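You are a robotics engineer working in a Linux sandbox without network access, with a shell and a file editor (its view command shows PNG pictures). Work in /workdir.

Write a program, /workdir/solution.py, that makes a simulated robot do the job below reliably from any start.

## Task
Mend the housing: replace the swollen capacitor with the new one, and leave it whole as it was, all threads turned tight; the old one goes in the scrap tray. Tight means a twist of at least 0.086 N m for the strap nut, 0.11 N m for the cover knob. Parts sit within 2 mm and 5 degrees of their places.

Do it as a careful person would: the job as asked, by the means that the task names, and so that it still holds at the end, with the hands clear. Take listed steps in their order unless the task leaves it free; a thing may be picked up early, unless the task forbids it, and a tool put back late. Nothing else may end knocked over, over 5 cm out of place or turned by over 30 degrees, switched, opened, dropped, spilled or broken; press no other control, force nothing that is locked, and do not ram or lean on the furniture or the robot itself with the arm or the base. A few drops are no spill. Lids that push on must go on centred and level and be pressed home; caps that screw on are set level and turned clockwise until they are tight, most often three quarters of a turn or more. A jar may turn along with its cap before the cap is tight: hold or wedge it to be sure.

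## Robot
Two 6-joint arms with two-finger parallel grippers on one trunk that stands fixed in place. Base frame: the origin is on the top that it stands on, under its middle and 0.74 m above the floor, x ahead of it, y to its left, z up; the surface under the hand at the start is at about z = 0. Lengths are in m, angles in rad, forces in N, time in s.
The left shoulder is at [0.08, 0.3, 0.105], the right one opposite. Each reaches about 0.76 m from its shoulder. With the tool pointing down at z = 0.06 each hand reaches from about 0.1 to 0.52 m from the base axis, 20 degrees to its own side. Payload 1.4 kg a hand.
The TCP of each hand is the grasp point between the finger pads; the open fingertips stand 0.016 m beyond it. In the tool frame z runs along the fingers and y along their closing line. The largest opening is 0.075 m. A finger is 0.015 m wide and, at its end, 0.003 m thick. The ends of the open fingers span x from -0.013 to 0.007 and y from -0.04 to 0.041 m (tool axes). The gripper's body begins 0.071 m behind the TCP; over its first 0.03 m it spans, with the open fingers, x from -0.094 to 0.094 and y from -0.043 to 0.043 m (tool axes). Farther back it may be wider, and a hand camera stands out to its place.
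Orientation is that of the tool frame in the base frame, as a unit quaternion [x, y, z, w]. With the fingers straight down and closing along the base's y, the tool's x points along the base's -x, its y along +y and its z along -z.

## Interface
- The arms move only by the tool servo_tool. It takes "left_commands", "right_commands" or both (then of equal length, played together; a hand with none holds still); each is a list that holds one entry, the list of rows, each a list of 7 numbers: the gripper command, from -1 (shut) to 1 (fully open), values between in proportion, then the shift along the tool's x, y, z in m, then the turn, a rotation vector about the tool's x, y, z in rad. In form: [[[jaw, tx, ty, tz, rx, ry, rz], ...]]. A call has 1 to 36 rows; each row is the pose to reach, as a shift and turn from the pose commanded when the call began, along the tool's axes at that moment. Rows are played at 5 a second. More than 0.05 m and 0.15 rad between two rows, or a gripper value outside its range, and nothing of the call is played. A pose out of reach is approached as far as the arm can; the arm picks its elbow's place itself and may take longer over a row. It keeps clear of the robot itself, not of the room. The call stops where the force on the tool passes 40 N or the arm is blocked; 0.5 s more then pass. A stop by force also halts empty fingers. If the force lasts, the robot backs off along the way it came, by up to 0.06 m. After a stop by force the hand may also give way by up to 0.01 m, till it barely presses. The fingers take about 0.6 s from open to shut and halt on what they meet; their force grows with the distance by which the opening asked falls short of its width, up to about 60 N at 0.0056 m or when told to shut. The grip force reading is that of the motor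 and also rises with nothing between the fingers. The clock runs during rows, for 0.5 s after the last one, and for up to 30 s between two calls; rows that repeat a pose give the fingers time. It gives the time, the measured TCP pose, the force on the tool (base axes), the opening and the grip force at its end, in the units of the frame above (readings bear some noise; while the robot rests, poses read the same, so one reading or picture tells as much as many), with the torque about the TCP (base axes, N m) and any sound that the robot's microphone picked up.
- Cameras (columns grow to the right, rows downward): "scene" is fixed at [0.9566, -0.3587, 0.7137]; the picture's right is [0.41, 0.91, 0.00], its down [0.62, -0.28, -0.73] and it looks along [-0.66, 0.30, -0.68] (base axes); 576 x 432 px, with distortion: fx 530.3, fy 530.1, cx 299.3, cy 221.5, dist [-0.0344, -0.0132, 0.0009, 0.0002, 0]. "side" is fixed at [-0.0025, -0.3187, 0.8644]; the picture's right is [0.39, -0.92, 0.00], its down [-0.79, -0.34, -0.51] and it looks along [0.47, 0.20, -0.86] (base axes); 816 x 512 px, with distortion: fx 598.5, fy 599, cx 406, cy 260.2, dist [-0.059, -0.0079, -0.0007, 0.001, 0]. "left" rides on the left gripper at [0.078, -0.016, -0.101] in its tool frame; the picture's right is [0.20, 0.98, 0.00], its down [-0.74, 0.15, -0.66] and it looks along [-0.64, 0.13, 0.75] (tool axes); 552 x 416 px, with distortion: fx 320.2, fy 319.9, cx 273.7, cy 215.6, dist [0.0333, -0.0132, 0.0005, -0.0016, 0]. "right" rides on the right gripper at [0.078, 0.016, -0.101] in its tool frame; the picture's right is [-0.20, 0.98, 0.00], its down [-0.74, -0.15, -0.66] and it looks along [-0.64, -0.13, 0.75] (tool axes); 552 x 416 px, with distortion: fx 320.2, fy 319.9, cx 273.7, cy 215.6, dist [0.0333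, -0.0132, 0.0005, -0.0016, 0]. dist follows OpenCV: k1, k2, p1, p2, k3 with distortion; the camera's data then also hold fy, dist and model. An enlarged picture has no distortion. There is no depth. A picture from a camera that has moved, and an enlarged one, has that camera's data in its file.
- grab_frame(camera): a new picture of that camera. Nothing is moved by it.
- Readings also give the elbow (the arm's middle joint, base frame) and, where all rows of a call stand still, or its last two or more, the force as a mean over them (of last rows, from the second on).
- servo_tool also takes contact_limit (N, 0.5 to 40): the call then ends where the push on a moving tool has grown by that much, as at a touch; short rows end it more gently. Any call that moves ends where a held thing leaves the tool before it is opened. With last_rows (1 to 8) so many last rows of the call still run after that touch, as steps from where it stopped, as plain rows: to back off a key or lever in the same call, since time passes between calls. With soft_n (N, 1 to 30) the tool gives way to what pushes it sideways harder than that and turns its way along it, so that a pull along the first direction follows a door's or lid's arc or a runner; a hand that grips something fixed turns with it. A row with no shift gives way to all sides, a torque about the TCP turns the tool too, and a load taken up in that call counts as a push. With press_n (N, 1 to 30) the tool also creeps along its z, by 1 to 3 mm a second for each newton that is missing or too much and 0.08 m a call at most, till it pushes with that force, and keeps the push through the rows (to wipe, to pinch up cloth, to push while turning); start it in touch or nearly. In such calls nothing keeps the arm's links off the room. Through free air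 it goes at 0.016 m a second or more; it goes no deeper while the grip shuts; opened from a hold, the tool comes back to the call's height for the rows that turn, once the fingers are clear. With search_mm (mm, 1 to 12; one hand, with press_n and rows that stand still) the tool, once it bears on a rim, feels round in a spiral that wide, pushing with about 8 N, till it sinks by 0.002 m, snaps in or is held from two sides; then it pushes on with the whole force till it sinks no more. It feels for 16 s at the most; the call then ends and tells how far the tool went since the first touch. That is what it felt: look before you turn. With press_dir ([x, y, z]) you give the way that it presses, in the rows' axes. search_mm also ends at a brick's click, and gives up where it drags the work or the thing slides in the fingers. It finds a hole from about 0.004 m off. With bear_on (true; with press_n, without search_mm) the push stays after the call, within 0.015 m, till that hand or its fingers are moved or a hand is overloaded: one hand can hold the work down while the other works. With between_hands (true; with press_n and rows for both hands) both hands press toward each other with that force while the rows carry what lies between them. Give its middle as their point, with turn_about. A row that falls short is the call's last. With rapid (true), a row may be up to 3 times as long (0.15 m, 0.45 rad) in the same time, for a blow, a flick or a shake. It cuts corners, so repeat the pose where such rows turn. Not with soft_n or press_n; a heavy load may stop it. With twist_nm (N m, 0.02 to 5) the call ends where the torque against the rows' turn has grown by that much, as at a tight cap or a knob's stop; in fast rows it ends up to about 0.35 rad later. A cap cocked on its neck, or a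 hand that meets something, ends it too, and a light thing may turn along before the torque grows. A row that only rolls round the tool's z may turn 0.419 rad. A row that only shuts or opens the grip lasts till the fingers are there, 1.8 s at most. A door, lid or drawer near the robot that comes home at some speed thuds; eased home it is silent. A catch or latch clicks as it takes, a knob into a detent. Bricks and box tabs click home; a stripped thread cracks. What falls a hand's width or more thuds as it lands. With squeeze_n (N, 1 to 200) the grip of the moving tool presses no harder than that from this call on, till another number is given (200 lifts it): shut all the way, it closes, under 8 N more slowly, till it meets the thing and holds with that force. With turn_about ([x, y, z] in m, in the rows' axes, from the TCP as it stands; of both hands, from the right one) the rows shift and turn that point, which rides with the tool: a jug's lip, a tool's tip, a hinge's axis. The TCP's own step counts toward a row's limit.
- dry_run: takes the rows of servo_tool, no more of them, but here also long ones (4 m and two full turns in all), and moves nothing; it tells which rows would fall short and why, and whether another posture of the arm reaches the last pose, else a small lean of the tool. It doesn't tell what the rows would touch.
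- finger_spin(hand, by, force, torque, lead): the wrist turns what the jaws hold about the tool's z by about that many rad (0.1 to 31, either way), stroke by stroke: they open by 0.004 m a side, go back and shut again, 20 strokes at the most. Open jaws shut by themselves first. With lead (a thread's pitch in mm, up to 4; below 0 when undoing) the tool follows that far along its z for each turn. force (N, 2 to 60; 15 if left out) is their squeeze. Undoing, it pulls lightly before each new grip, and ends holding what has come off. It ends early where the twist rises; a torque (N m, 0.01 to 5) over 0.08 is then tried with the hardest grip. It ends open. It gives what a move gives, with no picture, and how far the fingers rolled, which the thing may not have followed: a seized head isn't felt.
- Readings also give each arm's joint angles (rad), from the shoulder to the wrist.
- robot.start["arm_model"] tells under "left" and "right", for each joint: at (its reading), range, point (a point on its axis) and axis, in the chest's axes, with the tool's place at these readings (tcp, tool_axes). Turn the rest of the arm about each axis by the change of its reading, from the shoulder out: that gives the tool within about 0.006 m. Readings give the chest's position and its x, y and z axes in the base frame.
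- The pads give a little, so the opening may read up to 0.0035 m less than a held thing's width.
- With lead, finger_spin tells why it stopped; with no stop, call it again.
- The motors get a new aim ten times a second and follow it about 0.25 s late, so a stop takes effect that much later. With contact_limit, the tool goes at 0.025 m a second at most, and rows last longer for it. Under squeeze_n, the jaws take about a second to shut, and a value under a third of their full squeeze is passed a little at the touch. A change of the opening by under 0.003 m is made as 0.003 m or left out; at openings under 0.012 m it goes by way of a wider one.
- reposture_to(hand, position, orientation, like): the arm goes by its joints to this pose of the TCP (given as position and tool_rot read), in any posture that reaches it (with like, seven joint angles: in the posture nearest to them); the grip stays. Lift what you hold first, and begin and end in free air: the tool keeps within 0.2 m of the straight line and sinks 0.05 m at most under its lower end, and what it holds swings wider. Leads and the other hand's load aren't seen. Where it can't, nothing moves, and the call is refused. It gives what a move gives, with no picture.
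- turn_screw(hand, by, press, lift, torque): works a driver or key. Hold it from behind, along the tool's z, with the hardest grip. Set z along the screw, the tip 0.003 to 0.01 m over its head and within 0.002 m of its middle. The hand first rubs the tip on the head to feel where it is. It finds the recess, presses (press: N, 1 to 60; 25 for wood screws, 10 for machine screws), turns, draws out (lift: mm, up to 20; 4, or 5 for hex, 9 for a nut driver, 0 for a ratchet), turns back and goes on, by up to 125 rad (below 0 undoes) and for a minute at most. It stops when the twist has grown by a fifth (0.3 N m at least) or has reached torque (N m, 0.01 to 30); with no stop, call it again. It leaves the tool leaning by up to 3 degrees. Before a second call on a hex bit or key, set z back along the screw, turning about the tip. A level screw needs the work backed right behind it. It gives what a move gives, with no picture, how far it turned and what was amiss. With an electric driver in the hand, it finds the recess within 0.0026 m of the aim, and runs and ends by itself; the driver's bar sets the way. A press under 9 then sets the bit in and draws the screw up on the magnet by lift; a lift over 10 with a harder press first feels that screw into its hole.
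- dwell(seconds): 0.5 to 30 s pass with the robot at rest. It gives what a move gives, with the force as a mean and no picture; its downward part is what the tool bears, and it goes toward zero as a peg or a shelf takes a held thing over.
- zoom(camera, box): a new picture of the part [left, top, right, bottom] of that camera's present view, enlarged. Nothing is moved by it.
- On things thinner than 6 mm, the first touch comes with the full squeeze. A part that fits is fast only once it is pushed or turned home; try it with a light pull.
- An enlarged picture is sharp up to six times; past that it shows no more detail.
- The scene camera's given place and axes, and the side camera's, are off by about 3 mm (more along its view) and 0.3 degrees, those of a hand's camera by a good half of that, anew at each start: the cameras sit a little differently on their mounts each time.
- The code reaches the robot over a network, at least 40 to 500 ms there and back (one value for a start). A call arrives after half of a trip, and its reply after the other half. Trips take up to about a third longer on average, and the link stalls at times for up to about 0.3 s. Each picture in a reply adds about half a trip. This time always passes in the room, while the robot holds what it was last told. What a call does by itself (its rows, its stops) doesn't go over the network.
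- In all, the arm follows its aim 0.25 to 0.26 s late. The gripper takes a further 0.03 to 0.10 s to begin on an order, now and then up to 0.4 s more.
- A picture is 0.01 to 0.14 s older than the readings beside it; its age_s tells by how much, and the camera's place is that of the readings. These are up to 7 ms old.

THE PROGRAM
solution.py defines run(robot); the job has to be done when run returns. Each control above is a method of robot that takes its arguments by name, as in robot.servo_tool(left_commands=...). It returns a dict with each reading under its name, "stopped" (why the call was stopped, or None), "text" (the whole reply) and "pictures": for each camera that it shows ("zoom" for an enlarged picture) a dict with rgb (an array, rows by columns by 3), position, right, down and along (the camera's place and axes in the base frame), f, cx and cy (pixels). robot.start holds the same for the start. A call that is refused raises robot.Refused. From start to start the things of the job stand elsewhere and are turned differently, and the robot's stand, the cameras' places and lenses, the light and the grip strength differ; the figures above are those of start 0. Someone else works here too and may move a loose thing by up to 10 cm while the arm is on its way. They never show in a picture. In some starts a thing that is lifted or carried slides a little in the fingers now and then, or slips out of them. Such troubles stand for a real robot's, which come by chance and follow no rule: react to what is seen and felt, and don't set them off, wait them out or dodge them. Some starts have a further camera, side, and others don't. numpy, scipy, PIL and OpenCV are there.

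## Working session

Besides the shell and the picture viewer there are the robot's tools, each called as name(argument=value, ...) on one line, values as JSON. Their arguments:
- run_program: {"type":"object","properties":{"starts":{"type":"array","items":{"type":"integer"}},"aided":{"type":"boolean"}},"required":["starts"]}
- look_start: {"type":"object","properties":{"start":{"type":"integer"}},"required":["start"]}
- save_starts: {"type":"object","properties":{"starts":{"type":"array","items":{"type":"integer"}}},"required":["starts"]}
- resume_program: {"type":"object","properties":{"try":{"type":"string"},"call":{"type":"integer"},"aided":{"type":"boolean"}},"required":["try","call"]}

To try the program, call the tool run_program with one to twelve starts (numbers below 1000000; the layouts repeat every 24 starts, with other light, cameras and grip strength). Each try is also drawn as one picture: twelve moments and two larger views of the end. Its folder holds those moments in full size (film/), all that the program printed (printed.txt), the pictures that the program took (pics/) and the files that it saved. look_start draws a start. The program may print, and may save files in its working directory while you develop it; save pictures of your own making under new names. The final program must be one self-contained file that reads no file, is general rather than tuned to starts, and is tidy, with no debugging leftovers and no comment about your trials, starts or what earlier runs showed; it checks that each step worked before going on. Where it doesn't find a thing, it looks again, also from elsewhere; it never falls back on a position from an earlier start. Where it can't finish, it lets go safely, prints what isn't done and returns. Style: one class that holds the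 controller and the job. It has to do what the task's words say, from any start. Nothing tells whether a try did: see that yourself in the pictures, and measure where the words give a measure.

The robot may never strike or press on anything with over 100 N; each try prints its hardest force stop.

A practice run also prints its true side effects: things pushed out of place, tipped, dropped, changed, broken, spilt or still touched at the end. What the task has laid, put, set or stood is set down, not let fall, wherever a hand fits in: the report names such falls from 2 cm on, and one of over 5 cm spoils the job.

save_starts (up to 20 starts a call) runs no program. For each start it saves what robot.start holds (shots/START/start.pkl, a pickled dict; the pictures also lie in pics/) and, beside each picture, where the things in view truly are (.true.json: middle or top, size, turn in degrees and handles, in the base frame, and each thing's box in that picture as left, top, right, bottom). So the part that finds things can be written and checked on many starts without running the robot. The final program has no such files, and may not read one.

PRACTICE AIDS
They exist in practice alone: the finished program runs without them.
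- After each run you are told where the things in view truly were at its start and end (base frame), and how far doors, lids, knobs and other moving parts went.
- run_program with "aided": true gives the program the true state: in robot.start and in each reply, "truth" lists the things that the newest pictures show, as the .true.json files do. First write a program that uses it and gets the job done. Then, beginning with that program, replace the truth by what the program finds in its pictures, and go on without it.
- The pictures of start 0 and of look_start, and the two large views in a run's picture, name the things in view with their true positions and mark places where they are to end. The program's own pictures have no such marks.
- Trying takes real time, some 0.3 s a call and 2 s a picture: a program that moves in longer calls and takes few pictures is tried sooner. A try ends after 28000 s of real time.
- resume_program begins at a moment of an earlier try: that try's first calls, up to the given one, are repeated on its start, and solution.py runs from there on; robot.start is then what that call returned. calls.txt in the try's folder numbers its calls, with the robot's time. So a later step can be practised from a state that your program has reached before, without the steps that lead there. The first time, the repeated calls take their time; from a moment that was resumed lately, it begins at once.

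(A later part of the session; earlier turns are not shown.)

```bash
cd /workdir; cat src/f_plan.py
```

```text
    # -------------------------------------------------------------- planning moves

    def place(self, thing):
        frames = {"table": lambda: np.eye(4), "housing": self.housing, "hand": self.tool}
        return frames[thing.holder]() @ thing.local

    def middle(self, thing):
        return carry(self.place(thing), thing.kind.middle)

    def home(self, thing):
        return self.housing() @ thing.seat

    def solids(self, thing, place=None):
        place = self.place(thing) if place is None else place
        return [(place @ local, size) for local, size in thing.kind.solids]

    def foot(self, arm):
        x, y, _ = arm.points[0] / MM
        return [brick(x, y, 80, 200, 0, 12), drum(x, y, 68, 0, 160)]

    def links(self, arm):
        return [(pose(point), np.array([LINK])) for point in link_points(chain(arm, self.joints(arm))[1])]

    def obstacles(self, ignored=None):
        """All that the working arm has to keep clear of; its own foot comes first."""
        idle = next(arm for arm in self.arms.values() if arm is not self.arm)
        hand = [(self.read_pose(idle) @ place, size) for place, size in (brick(-5, 0, 215, 140, -160, -35), brick(-20, 0, 85, 120, -35, 25))]
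        mast = [(place, size + 0.015) for place, size in MAST]
        things = [thing for thing in self.things.values() if thing.holder != "hand" and thing is not ignored]
        return self.foot(self.arm) + self.foot(idle) + self.links(idle) + hand + mast + [solid for thing in things for solid in self.solids(thing)]

    def hand_points(self, opening):
        return self.arm.skin[:, :3] + self.arm.skin[:, 3:] * EY * opening / 2

    def room(self, q, points, solids):
        """At this posture, how far these points of the hand and the arm's links stay from the solids and from the table."""
        tool, joints, _ = self.true_chain(q)
        points = carry(tool, points)
        return np.array([min(clearance(points, solids), clearance(link_points(joints), solids[2:], LINK + 0.03) - LINK), points[:, 2].min()])

    def access(self, goal, lift, opening, solids, margin, floor=2.5 * MM, elbow=0.0):
        """Whether the hand can come to goal in a straight line from this shift off it, with the elbow bent by at least this much."""
        points, need = self.hand_points(opening), (margin, floor)
        at_goal = carry(goal, points)
        q = self.joints_for(goal) if at_goal[:, 2].min() >= floor and clearance(at_goal, solids, margin) >= margin else None
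        if q is None or q[2] < elbow:
            return False
        path = self.straight(shifted(goal, lift), 0.015, goal, q, 0.03)
        if path is None or any(np.abs(step - posture).max() < 0.2 for step in path for posture in self.barred):
            return False
        return all((self.room(step, points, solids) >= need).all() for step in [q] + path)

    def within_reach(self, goal):
        """The goal, drawn in by the few millimetres that bring it and the way to it within the arm's reach."""
        options = (shifted(goal, -step * level(self.outward(goal[:3, 3]))) for step in np.arange(0, 0.011, 0.002))
        return next((option for option in options if self.straight(option, margin=0.02)), goal)

    def steepest(self, point, roll=0.0):
        """The most upright pose in which the hand comfortably reaches a point, or None."""
        out = self.outward(point)
        goals = (tool_down(point, out + roll, lean, out) for lean in np.arange(0, 1.5, 0.1))
        return next((goal for goal in goals if self.joints_for(goal, margin=0.06) is not None), None)

    def detours(self, q):
        """Postures that lie above this one or nearer to the arm's base."""
        tool = self.true_chain(q)[0]
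        point, out = tool[:3, 3], self.outward(tool[:3, 3])
        roll, base, radius = np.clip(wrap(facing(tool) - out), -1.8, 1.8), self.arm.points[0] * (1, 1, 0), self.reach(point)
        places = [(radius, point[2] + 0.05, roll), (min(radius, 0.5), 0.16, roll), (min(radius, 0.45), 0.23, roll), (0.25, 0.2, roll),
                  (0.3, 0.3, roll), (0.28, 0.42, roll), (0.15, 0.17, roll), (0.15, 0.17, np.copysign(1.5, roll)), (0.14, 0.24, 0)]
        goals = [self.steepest(base + distance * level(out) + height * EZ, turn) for distance, height, turn in places]
        goals += [shifted(tool, shift) for shift in (0.03 * EZ, 0.08 * EZ, 0.03 * EZ - 0.06 * level(out))]
        postures = [self.joints_for(goal) for goal in goals if goal is not None]
        return [posture for posture in postures if posture is not None]

    def route(self, goal, margin):
        """Joint readings along a way to this pose that keeps this margin from everything, or None."""
        start, end, solids, points = self.joints(), self.joints_for(goal, margin=0.01), self.obstacles(), self.hand_points(self.gap())
        if end is None:
            return None
        if self.held:
            points = np.vstack([points, carry(self.held.local, self.held.kind.skin)])
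        ends = [(self.true_chain(q)[0][:3, 3], self.room(q, points, solids) - MM) for q in (start, end)]

        def free(q):
            tip = self.true_chain(q)[0][:3, 3]
            need = np.min([room + 0.25 * max(0, np.linalg.norm(tip - at) - 0.035) for at, room in ends] + [(margin, 0.025)], axis=0)
            return (self.room(q, points, solids) >= need).all()

        @cache
        def clear(a, b):
            return all(map(free, np.linspace(nodes[a], nodes[b], 3 * len(self.sweep(nodes[a], nodes[b])) + 1)[1:]))

        nodes = np.array([start, end])
        if not clear(0, 1):
            nodes = np.array([start, end, *filter(free, self.detours(start) + self.detours(end))])
        lengths = np.linalg.norm((nodes[:, None] - nodes) * (1, 1, 1, 1, 1, 0.5), axis=2) + 0.05
        while (before := dijkstra(lengths, indices=0, return_predecessors=True)[1])[1] >= 0:
            legs = [(before[1], 1)]
            while legs[0][0]:
                legs.insert(0, (before[legs[0][0]], legs[0][0]))
            blocked = next((leg for leg in legs if not clear(*leg)), None)
            if blocked is None:
                return [q for a, b in legs for q in self.sweep(nodes[a], nodes[b]) + [nodes[b]]][:-1]
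            lengths[blocked] = np.inf
        return None

    def travel(self, goal):
        if self.approach([goal]) is None:
            raise Mishap("there is no clear way for the arm")

    def approach(self, goals, off=None):
        """Go to the first of these poses to which there is a clear way, or to the shift off(pose) from it; gives that pose or None."""
        for margin, options in zip((0.016, 0.007), tee(islice(goals, 8))):
            for goal in options:
                path = self.route(shifted(goal, off(goal)) if off else goal, margin)
                if path is not None:
                    self.play(path)
                    return goal
        return None

    def unscreened(self, goal, point, solids):
        """Whether the hand's camera, in this pose, has a clear view of a point past these solids."""
        return clearance(np.linspace(point, carry(goal, self.arm.mount[:3, 3]), 14)[2:], solids) > 0.012

    def vantages(self, point, distance, rolls=ROLLS):
        """Poses from which the hand's camera looks down on a point from beyond the fingertips, the best first."""
        out, solids, options = self.outward(point), self.obstacles(), []
        for roll in rolls:
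            for lean in np.arange(0.0, 1.3, 0.12):
                goal = tool_down(point, out + roll, lean, out) @ pose((max(-0.005, 0.4 * distance - 0.06), 0, -distance))
                if self.access(goal, CENTRE, WIDE, solids, 0.02) and carry(goal, self.hand_points(WIDE))[:, 2].min() > 0.035:
                    steepness = unit((goal @ self.arm.mount)[:3, 3] - point)[2]
                    options.append((steepness - 0.06 * abs(roll) + 0.4 * self.unscreened(goal, point, solids), goal))
                    break
        return [goal for _, goal in sorted(options, key=lambda option: -option[0])]

    def depth_within(self, region):
        """For each cell of the table, how far it lies inside a region of cells."""
        return cv2.distanceTransform(region.reshape(int(len(region) ** 0.5), -1).astype(np.uint8), cv2.DIST_L2, 5).ravel() * 0.005

    def workspace(self):
        """The cells of the table from which the hand can take things: in its reach, and not behind the mast."""
        base, span = self.arm.points[0] * (1, 1, 0), self.reach(self.cells)
        rays = self.cells - base
        nearest = base + (rays @ -base / (span ** 2 + 1e-9)).clip(0, 1)[:, None] * rays
        return (np.linalg.norm(nearest, axis=1) > 0.1) & (self.reach(self.cells * (1, -1, 1)) > 0.12) & (span > 0.1) & (span < 0.57)

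    def spots(self, thing, near):
        """Bare places on the table where this thing can be left, the handiest first."""
        room = self.depth_within(self.bare)
        radius, span = np.linalg.norm(thing.kind.size[:2]) / 2 if thing.kind.period else thing.kind.size[0] / 2, self.reach(self.cells)
        usable = (room > radius + 0.012) & (span > 0.15) & (span < 0.5)
        points, room, span = self.cells[usable], room[usable], span[usable]
        for solid in self.obstacles(thing) + [solid for name, (_, solids) in self.reserved.items() if name != thing.name for solid in solids]:
            room = np.min([room] + [distances(points + height * EZ, solid) for height in (0.002, 0.02, 0.07)], axis=0)
        room -= radius
        scores = 2 * room.clip(max=0.045) - np.linalg.norm(points - near * (1, 1, 0), axis=1) - 2 * (np.abs(span - 0.3) - 0.06).clip(0)
        scores += 1.5 * self.depth_within(self.workspace())[usable].clip(max=0.1)
        return points[peaks(points, np.where(room > 0.014, scores, -np.inf), 0.03, -np.inf, 40)] if len(points) else points

    def landings(self, thing, grip, up, spots, opening, margin=0.008):
        """Poses in which the hand can leave a thing that it holds at grip on these spots, with its own direction up pointing up."""
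        solids, hand = self.obstacles(thing), raising(up) @ grip[:3, :3]
        keep_clear = [points for name, (points, _) in self.reserved.items() if name != thing.name and len(points)]
        for spot in spots:
            for roll in np.r_[ROLLS, 2.05, -2.05]:
                turn = rot(EZ * (self.outward(spot) + roll - facing(hand))) @ raising(up)
                place = resting(thing.kind, turn, spot)
                if any(clearance(points, self.solids(thing, place)) < 0.012 for points in keep_clear):
                    break
                goal = place @ grip
                if self.access(goal, self.backing(goal), opening, solids, margin, 0):
                    yield goal

    def standings(self, thing, grip, spots, opening, margin=0.008):
        """Poses in which the hand can leave a thing so that it stands, leaning it as little as keeps the hand off the table."""
        for tilt in thing.kind.tilts:
            up = unit(EZ - np.tan(tilt) * unit(grip[:3, 2] * (1, 1, 0)))
            if -grip[:3, 2] @ up > np.cos(50 * DEG) and (carry(grip, self.hand_points(opening)) @ up).min() > (thing.kind.skin @ up).min():
                yield from self.landings(thing, grip, up, spots, opening, margin)

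    def backing(self, goal):
        """The shift by which the hand draws back from a thing on the table."""
        return 0.042 * unit(EZ - 0.6 * goal[:3, 2])

    def holds(self, thing, place, leans=None):
        """Poses in which the hand holds an upright thing as it has to for fitting it."""
        point = carry(place, thing.kind.hold * EZ)
        yaws = heading(place[:3, 1]) + np.array([0, np.pi]) if thing.kind.period else self.outward(point) + ROLLS
        return (tip_at(point, yaw, lean) for lean in leans or thing.kind.leans for yaw in yaws)

    def fits_seat(self, thing, goal, margin=0.2 * MM):
        """Whether the hand can bring the thing to its seat, or take it from there, in this pose."""
        kind = thing.kind
        return self.access(goal, (max(kind.entry + 0.008, HOVER) + kind.rest) * EZ, kind.opening, self.obstacles(thing), margin)

    def turning_range(self, thing):
        """The lean, and the first and last yaw, of the longest stroke round a thread that has room to spare at both its ends."""
        point = carry(self.home(thing), thing.kind.hold * EZ)
        yaws, best = self.outward(point) + np.linspace(-1.85, 1.85, 21), (0.5, None)
        for rank, lean in enumerate(thing.kind.leans):
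            first = None
            for yaw in yaws:
                if self.fits_seat(thing, tip_at(point, yaw, lean), 3.5 * MM):
                    first = yaw if first is None else first
                    best = max(best, (yaw - first - 0.3 * rank, (lean, first, yaw)), key=lambda entry: entry[0])
                elif not self.fits_seat(thing, tip_at(point, yaw, lean)):
                    first = None
            if best[0] > 3.4 - 0.3 * rank:
                break
        if best[1] is None:
            raise Unfinished(f"the hand has no room to turn the {thing.name}")
        return best[1]

    def pinches(self, thing):
        """The lines along which the fingers may close on a thing as it lies: point, direction and width."""
        place, kind = self.place(thing), thing.kind
        waist, middle, down = carry(place, kind.waist), self.middle(thing), -place[:3, 2]
        around = [level(self.outward(middle) + turn) for turn in np.arange(8) * np.pi / 4]
        if kind.period:
            lines = zip((waist, waist, middle), place[:3, :3].T, (kind.width, kind.solids[-1][1][1], kind.size[2]))
            return [line for line in lines if abs(line[1][2]) < 0.5]
        if kind is COVER and down[2] > 0.8:
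            return [(carry(place, 0.008 * EZ) + 0.061 * unit(axis - axis @ down * down), axis, 0.004) for axis in around]
        if abs(down[2]) > 0.8:
            return [(waist, axis, kind.width) for axis in around[:4]]
        return [(waist, unit(np.cross(EZ, down)), kind.width), (middle, down, kind.size[2])][:1 if kind is COVER else 2]

    def rough_grips(self, thing):
        """Ways to pick up a thing as it lies: pose, width and opening, with those first that let the hand stand it up."""
        down, options = -self.place(thing)[:3, 2], []
        skews, leans = np.array([0, 8, -8, 16, -16, 23, -23, 30, -30]) * DEG, np.array([0, 10, 20, 28, 34, 40, 45, 49, 51, 53, 56, 58]) * DEG
        if down[2] > 0.8:
            skews, leans = skews[:1], np.r_[leans, -leans[4:7]]
        for (point, axis, width), side, skew, lean in product(self.pinches(thing), (1, -1), skews, leans):
            yaw = heading(axis) + side * np.pi / 2 + skew
            hand = rot(-level(yaw) * side * np.arcsin(axis[2]) / 2) @ tool_down(CENTRE, yaw, lean)[:3, :3]
            slant = np.arccos(hand[:, 2] @ down)
            cost = abs(slant - 39 * DEG) if slant < 42 * DEG else 0.5 + 0.3 * lean + 0.3 * (level(yaw) @ down < -0.7)
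            cost = {1: abs(slant - 134 * DEG), -1: abs(lean - 0.2)}.get(int(down[2] / 0.8), cost) + 2 * abs(skew)
            for rise, short in product((0.003, 0.006, 0.009), (0.0, 0.007)):
                goal = pose(point + rise * EZ - short * level(yaw) - 0.009 * hand[:, 2], hand)
                options.append((cost + 30 * rise + 80 * short, goal, width, min(WIDE, width + 0.016 + 0.025 * abs(skew))))
        return [option[1:] for option in sorted(options, key=lambda option: option[0])]
```

```bash
cd /workdir; cat src/d_parts.py
```

```text
# ------------------------------------------------------------------ the things of the job

# Each thing's frame lies under its middle as it stands upright. The housing's x runs along the strap.
STUDS = np.array([[-31.25, -31.25, 0], [31.25, -31.25, 0]]) * MM
SOCKET = STUDS.mean(0)
SWITCH = brick(-26.3, 28.2, 23.4, 19.4, 15, 32.2, 35.3 * DEG)
TERMINAL = brick(27.3, 28.3, 30.4, 14, 15, 27.4, -35.3 * DEG)
PLATE, STRAP_GRIP = brick(0, 0, 76, 14, 0, 2.4), brick(0, 0, 23.8, 11.7, 2.4, 13.5)
PLUG, CAN = brick(0, 0, 24, 10, 0, 7), brick(0, 0, 38, 20, 7, 37)
PLANK, RAILS = brick(0, 0, 120, 120, 0, 11), [brick(0, y, 38, 5, 11, 20) for y in (8, -8)]
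CUP = [brick(*level(turn)[:2] * 61, 3.5, 17, 0, 58, turn) for turn in np.arange(24) * np.pi / 12]  # the cover's wall
SHEET = pose((0, -0.0965, 0.002), rot(EX * 60 * DEG))


def foot_outline(eye):
    return np.vstack([ring(EZ * 0.3 * MM, 70 * MM, eye, 150, 1, "near"),
                      ring(EZ * 10.6 * MM, 66.05 * MM, eye, 150, 1, "brow", 4.37 * MM)])


def cover_outline(eye):
    boss = np.vstack([barrel(14.05 * MM, 0.06, 71.75 * MM, eye, 48), ring(EZ * 71.75 * MM, 4.85 * MM, eye, 24, 1)])
    boss = np.vstack([boss[boss[:, 2] > 0.0602], ring(EZ * 60 * MM, 14 * MM, eye, 40, 1, "near")])
    shell = unhidden(barrel(62.2 * MM, 0, 60.13 * MM, eye, 150, 7 * MM, 2.5 * MM), eye, [(0, 0, 0.014, 0.06, 0.072)])
    hole_shows = eye[2] < -0.01 and np.linalg.norm(eye[:2]) * 0.058 / (0.058 - eye[2]) < 0.052
    return np.vstack([shell, unhidden(boss, eye, [(0, 0, 0.0605, 0, 0.0555)]), ring(EZ * 58 * MM, 4.85 * MM, eye, 24 * hole_shows, 1)])


def closed_outline(eye):
    foot = unhidden(foot_outline(eye), eye, [(0, 0, 0.0605, 0, 0.0715), (0, 0, 0.0632, 0, 0.024)])
    dome = np.vstack([ring(EZ * 69.13 * MM, 55.19 * MM, eye, 150, 1, "brow", 7 * MM),
                      ring(EZ * 26.9 * MM, 64.9 * MM, eye, 150, 1, "near"), ring(EZ * 76 * MM, 14 * MM, eye, 40, 1, "near")])
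    return np.vstack([foot, unhidden(dome, eye, [(0, 0, 0.0605, 0.016, 0.0715), (0, 0, 0.016, 0.082, 0.108)])])


def rim_outline(eye):
    return np.vstack([unhidden(foot_outline(eye), eye, [(0, 0, 0.0665, 0.02, 0.025)]),
                      ring(EZ * 23.4 * MM, 66 * MM, eye, 150, 1, "brow", MM),
                      ring(EZ * 23.35 * MM, 63 * MM, eye, 120, -1, "near"),
                      ring(EZ * 14.9 * MM, 62 * MM, eye, 120, -1, "far")])


def open_outline(inside):
    """The open housing with these parts in it."""
    post = [(0, 0, 0.0048, 0.015, 0.0975)]
    pillars = [(x, y, 0.0054, 0.015, 0.055) for x, y, _ in STUDS]
    nuts = [(x, y, 0.0098, 0.057, 0.075) for k, (x, y, _) in enumerate(STUDS) if f"nut {k + 1}" in inside]
    loose = [brick(0, -31.25, 43, 25, 16, 56)] if any("capacitor" in name for name in inside) else []
    if "strap" in inside:
        loose += [brick(0, -31.25, 77, 15, 54.5, 58.5), brick(0, -31.25, 25.5, 13.5, 57, 70)]

    def shape(eye):
        blocks = np.vstack([block(*SWITCH, eye, 1, MM), block(*TERMINAL, eye, 0, 0.7 * MM, True),
                            ring(SWITCH[0][:3, 3] + 12.6 * MM * EZ, 3.8 * MM, eye, 16, -1, "far"),
                            oblong(SOCKET + 23.8 * MM * EZ, 0.038, 0.022, MM), oblong(SOCKET + 23.8 * MM * EZ, 0.025, 0.011, MM)])
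        stem = np.vstack([flanks(CENTRE, 3.9 * MM, 0.025, 0.082, eye, 0, 2 * MM), flanks(CENTRE, 4.1 * MM, 0.087, 0.094, eye, 0, MM),
                          ring(EZ * 0.097, 3.1 * MM, eye, 16)])
        legs = np.vstack([part for stud in STUDS for part in (flanks(stud, 4.8 * MM, 0.025, 0.054, eye, 0, 2 * MM),
                          flanks(stud, 2.5 * MM, 0.059, 0.065, eye, 0, MM), ring(stud + 67.9 * MM * EZ, 1.5 * MM, eye, 12))])
        parts = [unhidden(rim_outline(eye), eye, post + pillars + nuts, loose + [grown(SWITCH, MM), grown(TERMINAL, MM)]),
                 unhidden(blocks[blocks[:, 2] > 0.017], eye, post + pillars + nuts, loose),
                 unhidden(stem, eye, pillars + nuts, loose), unhidden(legs, eye, post + nuts, loose)]
        if "strap" in inside:
            parts.append(unhidden(block(pose(SOCKET + 55.3 * MM * EZ) @ STRAP_GRIP[0], STRAP_GRIP[1], eye, 0, MM), eye, post + nuts))
        return np.vstack(parts)
    return shape


def knob_outline(eye):
    bore = ring(CENTRE, 4.2 * MM, eye, 28 if eye[2] < -0.02 else 0)
    return np.vstack([barrel(12.2 * MM, 0, 17.7 * MM, eye, 48, 3.9 * MM), bore])


def nut_outline(eye):
    return np.vstack([barrel(8.55 * MM, 0, 11.85 * MM, eye, 40), ring(EZ * (11.85 * MM if eye[2] > 6 * MM else 0), 2.9 * MM, eye, 16)])


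def strap_outline(eye):
    """The plate mirrors what is round it, so of its sides only those show well that are turned away from the eye."""
    sides = oblong(2.4 * MM * EZ, 0.076, 0.0135, 4 * MM, 2 * MM)
    plate = [sides[((eye - sides[:, :3]) * sides[:, 6:9]).sum(1) < 0]] + [ring((x, 0, 2.4 * MM), 2.95 * MM, eye, 24) for x in STUDS[:, 0]]
    return np.vstack([unhidden(np.vstack(plate), eye, boxes=[grown(STRAP_GRIP, 0.4 * MM)]), block(*STRAP_GRIP, eye, 0, 1.2 * MM, spacing=MM)])


def capacitor_outline(eye):
    plug = block(*PLUG, eye, 0, MM, spacing=MM)
    return np.vstack([unhidden(block(*CAN, eye, 0, 1.3 * MM), eye, boxes=[brick(0, 0, 25, 11, -0.5, 6.5)]),
                      unhidden(plug[plug[:, 2] < 6 * MM], eye, boxes=[grown(CAN, 0.4 * MM)])])


def tray_outline(eye):
    return np.vstack([block(*brick(0, 0, 130, 110, 0, 30), eye, 1, MM, spacing=3 * MM), oblong(0.03 * EZ, 0.124, 0.104, 8 * MM, 8 * MM)])


def board_outline(eye):
    return np.vstack([block(*PLANK, eye, 1, 0.7 * MM, spacing=3 * MM)] + [block(*rail, eye, 0, 0.5 * MM) for rail in RAILS])


def leaflet_marks():
    """Points on the leaflet's face, weighted by how dark its drawings make them."""
    x, y = np.meshgrid(np.linspace(-195, 195, 16), np.linspace(12, 285, 11))
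    drawings = [(-152, 75, 37, 1), (50, 70, 44, 1), (151, 67, 45, 1), (-51, 38, 42, 0.5), (-152, 186, 40, 0.7),
                (-51, 186, 38, 0.5), (50, 186, 38, 0.4), (151, 186, 38, 0.35)]
    dark = sum(depth * np.clip((radius - np.hypot(x - a, y - b)) / 14 + 0.5, 0, 1) for a, b, radius, depth in drawings)
    weights = (dark - cv2.GaussianBlur(dark, (0, 0), 1.6, borderType=cv2.BORDER_REFLECT)).ravel()
    return carry(SHEET, np.c_[x.ravel(), y.ravel(), 0 * weights] * MM), weights / weights.clip(0).sum()


def kind(outline, solids, colour=None, radii=(0, 0), period=0.0, **handling):
    """What a thing looks like: radii bound its patch of colour, period is the turn after which it looks the same (0: any)."""
    points = np.vstack([skin(solid, max(4 * MM, solid[1].max() / 7)) for solid in solids])
    return SimpleNamespace(outline=outline, solids=solids, colour=colour, radii=np.array(radii) * MM, period=period, skin=points,
                           middle=(points.min(0) + points.max(0)) / 2, size=np.ptp(points, axis=0), **handling)


def part(outline, solids, colour, radii, period, hold, width, opening, squeeze, leans, entry, rest=0.0, pitch=0.0, twist=0.0):
    """A part of the housing, in mm: the height and width at which it is held, the height over its seat at which it
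    first meets the housing, and that at which its thread begins. twist is the torque reading at which it counts as tight."""
    shape = kind(outline, solids, colour, radii, period, hold=hold * MM, width=width * MM, opening=opening * MM, squeeze=squeeze,
                 leans=leans, entry=entry * MM, rest=rest * MM, pitch=pitch * MM, twist=twist)
    shape.tilts = (0, 0.15, 0.3, 0.45) if shape.size[2] < 0.02 else (0,)  # those from which it settles upright
    shape.waist = shape.hold * EZ if shape.size[2] > 0.05 else (shape.middle + shape.hold * EZ) / 2  # where it is taken when tumbled
    return shape


HOUSING = kind(closed_outline, [drum(0, 0, 70, 0, 15), drum(0, 0, 4.2, 15, 97), SWITCH, TERMINAL, brick(0, -31.25, 38, 22, 15, 24)]
               + [drum(x, y, *rest) for x, y, _ in STUDS / MM for rest in ((4.8, 15, 55.3), (2.5, 55.3, 68))]
               + [brick(*level(turn)[:2] * 65, 5, 34, 15, 24, turn) for turn in np.arange(12) * np.pi / 6], "brown", (42, 95))
TRAY = kind(tray_outline, [brick(0, 0, 130, 110, 0, 4)] + [brick(x, 0, 3.5, 110, 0, 30) for x in (63.5, -63.5)]
            + [brick(0, y, 130, 3.5, 0, 30) for y in (53.5, -53.5)], "red", (36, 100), np.pi)
BOARD = kind(board_outline, [PLANK, *RAILS], "board", (36, 100), np.pi)
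LEAFLET = kind(None, [(SHEET @ pose((0, 0.152, -0.005)), np.array([0.44, 0.325, 0.03])), brick(0, 45, 300, 120, 0, 150)])
COVER = part(cover_outline, [drum(0, 0, 62.2, 0, 56), drum(0, 0, 58, 56, 60), drum(0, 0, 14, 60, 72)], "brown", (36, 90), 0,
             68.4, 28, 50, 45, (0.3, 0.38, 0.46, 0.54), 81)
KNOB = part(knob_outline, [drum(0, 0, 12.5, 0, 18)], "brass", (7, 21), 0, 8.5, 24, 34, 20, (0.22, 0.3, 0.12, 0.4), 9, 7.5, 1.25, 0.25)
NUT = part(nut_outline, [drum(0, 0, 8.7, 0, 12)], "brass", (5, 15), 0, 9.4, 17, 24, 20, (0.22, 0.3, 0.12, 0.4), 10.3, 5.1, 0.8, 0.2)
STRAP = part(strap_outline, [PLATE, STRAP_GRIP], "red", (5, 19), np.pi, 8.7, 23.5, 32, 25, (0.1, 0.2, 0.3, 0.0, 0.4), 12.6)
CAPACITOR = part(capacitor_outline, [PLUG, CAN], "blue", (9, 30), np.pi, 31, 37.5, 42.5, 40, (0.1, 0.2, 0.3, 0.0, 0.4), 5.8)
SWOLLEN = SimpleNamespace(**{**vars(CAPACITOR), "colour": "soot"})

# The parts in the order in which they come off, with their seats in the housing.
PARTS = {"knob": (KNOB, 88 * MM * EZ), "cover": (COVER, 16 * MM * EZ), "nut 1": (NUT, STUDS[0] + 57.6 * MM * EZ),
         "nut 2": (NUT, STUDS[1] + 57.6 * MM * EZ), "strap": (STRAP, SOCKET + 55.3 * MM * EZ),
         "old capacitor": (SWOLLEN, SOCKET + 18 * MM * EZ), "new capacitor": (CAPACITOR, SOCKET + 18 * MM * EZ)}


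def new_thing(name, kind, holder="table", local=None, sure=True):
    """A thing of the job; local is its place in the frame of its holder: the table, the housing or the hand."""
    return SimpleNamespace(name=name, kind=kind, holder=holder, local=local, sure=sure, raised=0.0, turn=0.0, misses=0, doubts=0,
                           fallen=False)


def postures(kind):
    """The ways in which a part may lie, as rotations."""
    yaws = np.arange(0, 2 * np.pi, 15 * DEG)
    if kind.period:
        tilts = [rot(EX * tilt * DEG) for tilt in (70, 90, 110)] + [rot(EY * np.pi / 2)] * (kind is not STRAP)
        return [rot(EZ * yaw) @ tilt for tilt in tilts for yaw in yaws] + [rot(EZ * yaw) @ rot(EX * tilt) for tilt in (0, np.pi) for yaw in yaws[:12]]
    propped = [rot(EZ * yaw) @ rot(EX * tilt * DEG) for tilt in (14, 30, 164) for yaw in yaws[::3]] * (kind is COVER)
    return [np.eye(3)] + [rot(EZ * yaw) @ rot(EX * np.pi / 2) for yaw in yaws] + [rot(EX * np.pi)] * (kind is not NUT) + propped


def resting(kind, turn, spot):
    """The place in which a thing, turned this way, rests with its middle over a spot."""
    return pose(spot - np.r_[(turn @ kind.middle)[:2], (kind.skin @ turn[2]).min()], turn)


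def find_posture(view, kind, place):
    """The best fit of a part that lies in any way on the same ground, and along the same line of sight, as at this place."""
    pixel, ground, places = project(view, carry(place, kind.middle)), carry(place, kind.skin)[:, 2].min() * EZ, []
    for turn in postures(kind):
        middle = back_project(view, pixel, carry(resting(kind, turn, ground), kind.middle)[2])
        places.append(pose(middle - turn @ kind.middle, turn))
    spread, reaches = np.r_[0.01, 0.01, 0.006, 0.15, 0.15, 0.15], np.array([10, 6, 4, 2.5, 1.5] if kind is COVER else [3, 2, 1.5, 1, 0.7]) * MM
    erect, tumbled = ([place for place in places if (place[2, 2] > 0.99) == up] for up in (True, False))
    fits = [recognise(view, kind.outline, group, 0.3 * kind.size.max() + 0.004, spread, reaches, most) for group, most in ((erect, 6), (tumbled, 24))]
    return max(fits, key=lambda fit: (fit.count > 25) * (fit.support + 0.04 * (fit.place[2, 2] > 0.98)))


def overturned(kind, place):
    """The place of a part that has been turned end over end about its middle."""
    return place @ pose(kind.middle, rot(EX * np.pi)) @ pose(-kind.middle)


def streaks(view, place):
    """How strongly the upper face of a standing nut is streaked; its top is plain, and its underside has rays round the hole."""
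    face = np.array([[radius * level(turn) for radius in np.linspace(4.4, 6.8, 4) * MM] for turn in np.arange(64) * np.pi / 32])
    shades = sample(view.image, project(view, face + carry(place, NUT.middle) + NUT.middle)).mean((1, 2))
    return np.linalg.norm(np.fft.rfft(shades)[5:20]) / 32


def aligned(kind, place, like):
    """The same place of a symmetric thing, turned about its own axis so as to be most like another."""
    turn = heading(place[:3, :3].T @ like[:3, 0])
    return place @ upright(CENTRE, turn - wrap(turn, kind.period) if kind.period else turn)


def squared(kind, local):
    """A part's place in the tool frame once the pads have pushed it into line between them."""
    closing = local[1, :3]
    if kind is COVER and abs(local[1, 3]) > 0.04:
        return local
    if kind.period or abs(closing[2]) > 0.7:
        index = np.abs(closing).argmax() if kind.period else 2
        axis = np.eye(3)[index] * np.sign(closing[index])
    else:
        axis = closing if kind is COVER else unit(closing * (1, 1, 0))
    turn = rot(np.cross(local[:3, :3] @ axis, EY)) @ local[:3, :3]
    centre = kind.middle if abs(closing[2]) > 0.7 else kind.hold * EZ
    return pose(carry(local, centre) * (1, 0, 1) - turn @ centre, turn)


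def screened(shape, place, solids):
    """The shape of a thing at this place, less what these solids hide."""
    cylinders = [(*at[:2, 3], size[0], at[2, 3] - size[1] / 2, at[2, 3] + size[1] / 2) for at, size in solids if len(size) == 2]
    boxes = [grown(solid, MM) for solid in solids if len(solid[1]) == 3]
    return lambda eye: placed(inverse(place), unhidden(placed(place, shape(eye)), carry(place, eye), cylinders, boxes))


def masked(view, solids):
    """A copy of the view that is blind to these solids."""
    view = SimpleNamespace(**{**vars(view), "blind": view.blind.copy()})
    for solid in solids:
        points = skin(solid, solid[1].max() / 2)
        points = points[carry(inverse(view.pose), points)[:, 2] > 0.02]
        if len(points):
            paint(view, view.blind, points)
    return view


def find_patches(views, kind, centre=(0.15, 0), reach=0.7, solids=()):
    """Places on the table or on these solids where a patch of the thing's colour and size shows, the likeliest first, with their scores."""
    points = grounded(lattice(centre, reach, kind.radii[0] / 2), solids)
    scores = sum(blob_scores(view, kind.colour, points + kind.middle[2] * EZ, *kind.radii) for view in views)
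    return [(points[index], scores[index]) for index in peaks(points, scores, kind.radii[1], 0.15, 4)]


def find_flat(views, kind, *region):
    """The place of a large thing that stands flat on the table, or None."""
    best = 0.95, None
    for point, score in find_patches(views, kind, *region):
        fits = []
        for view in views:
            centre = point
            for reach in (0.036, 0.014):
                places = [upright(centre, yaw) for yaw in np.arange(0, kind.period or 0.1, 10 * DEG)]
                fits.append(recognise(view, kind.outline, places, reach, np.r_[0.02, 0.02, 1e-4, 1e-3, 1e-3, 0.2], np.array([6, 4, 3, 2]) * MM))
                centre = fits[-1].place[:3, 3]
        fit = max(fits, key=lambda entry: entry.support * entry.count)
        best = max(best, (fit.support + 0.6 * score, flattened(fit.place)), key=lambda entry: entry[0])
    return best[1]


def within_edges(views, cells, marks):
    """Which cells of a square lattice lie within those sides of the table's rectangle that show in these views, round these marks."""
    side, points, slopes = int(len(cells) ** 0.5), [], []
    for view in views:
        pixels = project(view, cells)
        top = sample(view.image, pixels).reshape(side, side, 3)
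        along_x, along_y = (cv2.Sobel(top, cv2.CV_32F, dx, 1 - dx) * 125 for dx in (0, 1))
        wood = cv2.dilate(sample(tint(view, "wood"), pixels).reshape(side, side), np.ones((5, 5)))
        edges = (cv2.Canny(along_y.astype(np.int16), along_x.astype(np.int16), 55, 80, L2gradient=True) * wood).ravel() > 127
        edges &= in_sight(view, pixels, 8)
        points.append(cells[edges])
        slopes.append(np.stack([along_x, along_y], -1).reshape(-1, 3, 2)[edges])
    points, slopes = np.vstack(points), np.vstack(slopes)

    def longest(turn):
        out = level(turn)
        across = np.linalg.norm(slopes @ out[:2], axis=1) > 0.96 * np.linalg.norm(slopes, axis=(1, 2))
        steps = np.arange((marks @ out).max() + 0.03, 1.1, 0.003)
        lengths = np.convolve(np.histogram(points[across] @ out, steps)[0], (1, 1, 1), "same") * 0.005 / np.abs(out).max()
        return lengths.max(), out, steps[lengths.argmax()] + 0.005

    rectangles = ([longest(turn + count * np.pi / 2) for count in range(4)] for turn in np.arange(0, np.pi / 2, 0.4 * DEG))
    sides = max(rectangles, key=lambda lines: sum(length ** 2 for length, _, _ in lines))
    return np.all([(cells @ out < limit) | (length < 0.25) for length, out, limit in sides], axis=0)


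def find_leaflet(views, housing):
    """The place of the leaflet, whose face is turned toward the housing, or None."""
    marks, weights = leaflet_marks()
    points, yaws = lattice(housing, 0.54, 0.03), np.arange(0, 2 * np.pi, 9 * DEG)
    offsets = housing[:2] - points[:, :2]
    ahead, aside = offsets @ np.array([np.sin(yaws), -np.cos(yaws)]), offsets @ np.array([np.cos(yaws), np.sin(yaws)])
    scores = sum(pattern_scores(view, marks, weights, points, yaws) for view in views) * ((ahead > 0.17) & (np.abs(aside) < 0.3))
    best = 0.32, None
    for index in peaks(points, scores.max(1), 0.05, 0.1, 8):
        point, yaw = points[index], yaws[scores[index].argmax()]
        for step in (0.008, 0.003):
            near, turns = lattice(point, 4 * step, step), yaw + np.arange(-4, 5) * 5 * step
            fine = sum(pattern_scores(view, marks, weights, near, turns) for view in views)
            point, yaw = near[fine.max(1).argmax()], turns[fine.max(0).argmax()]
        best = max(best, (fine.max(), upright(point, yaw)), key=lambda entry: entry[0])
    return best[1]
```

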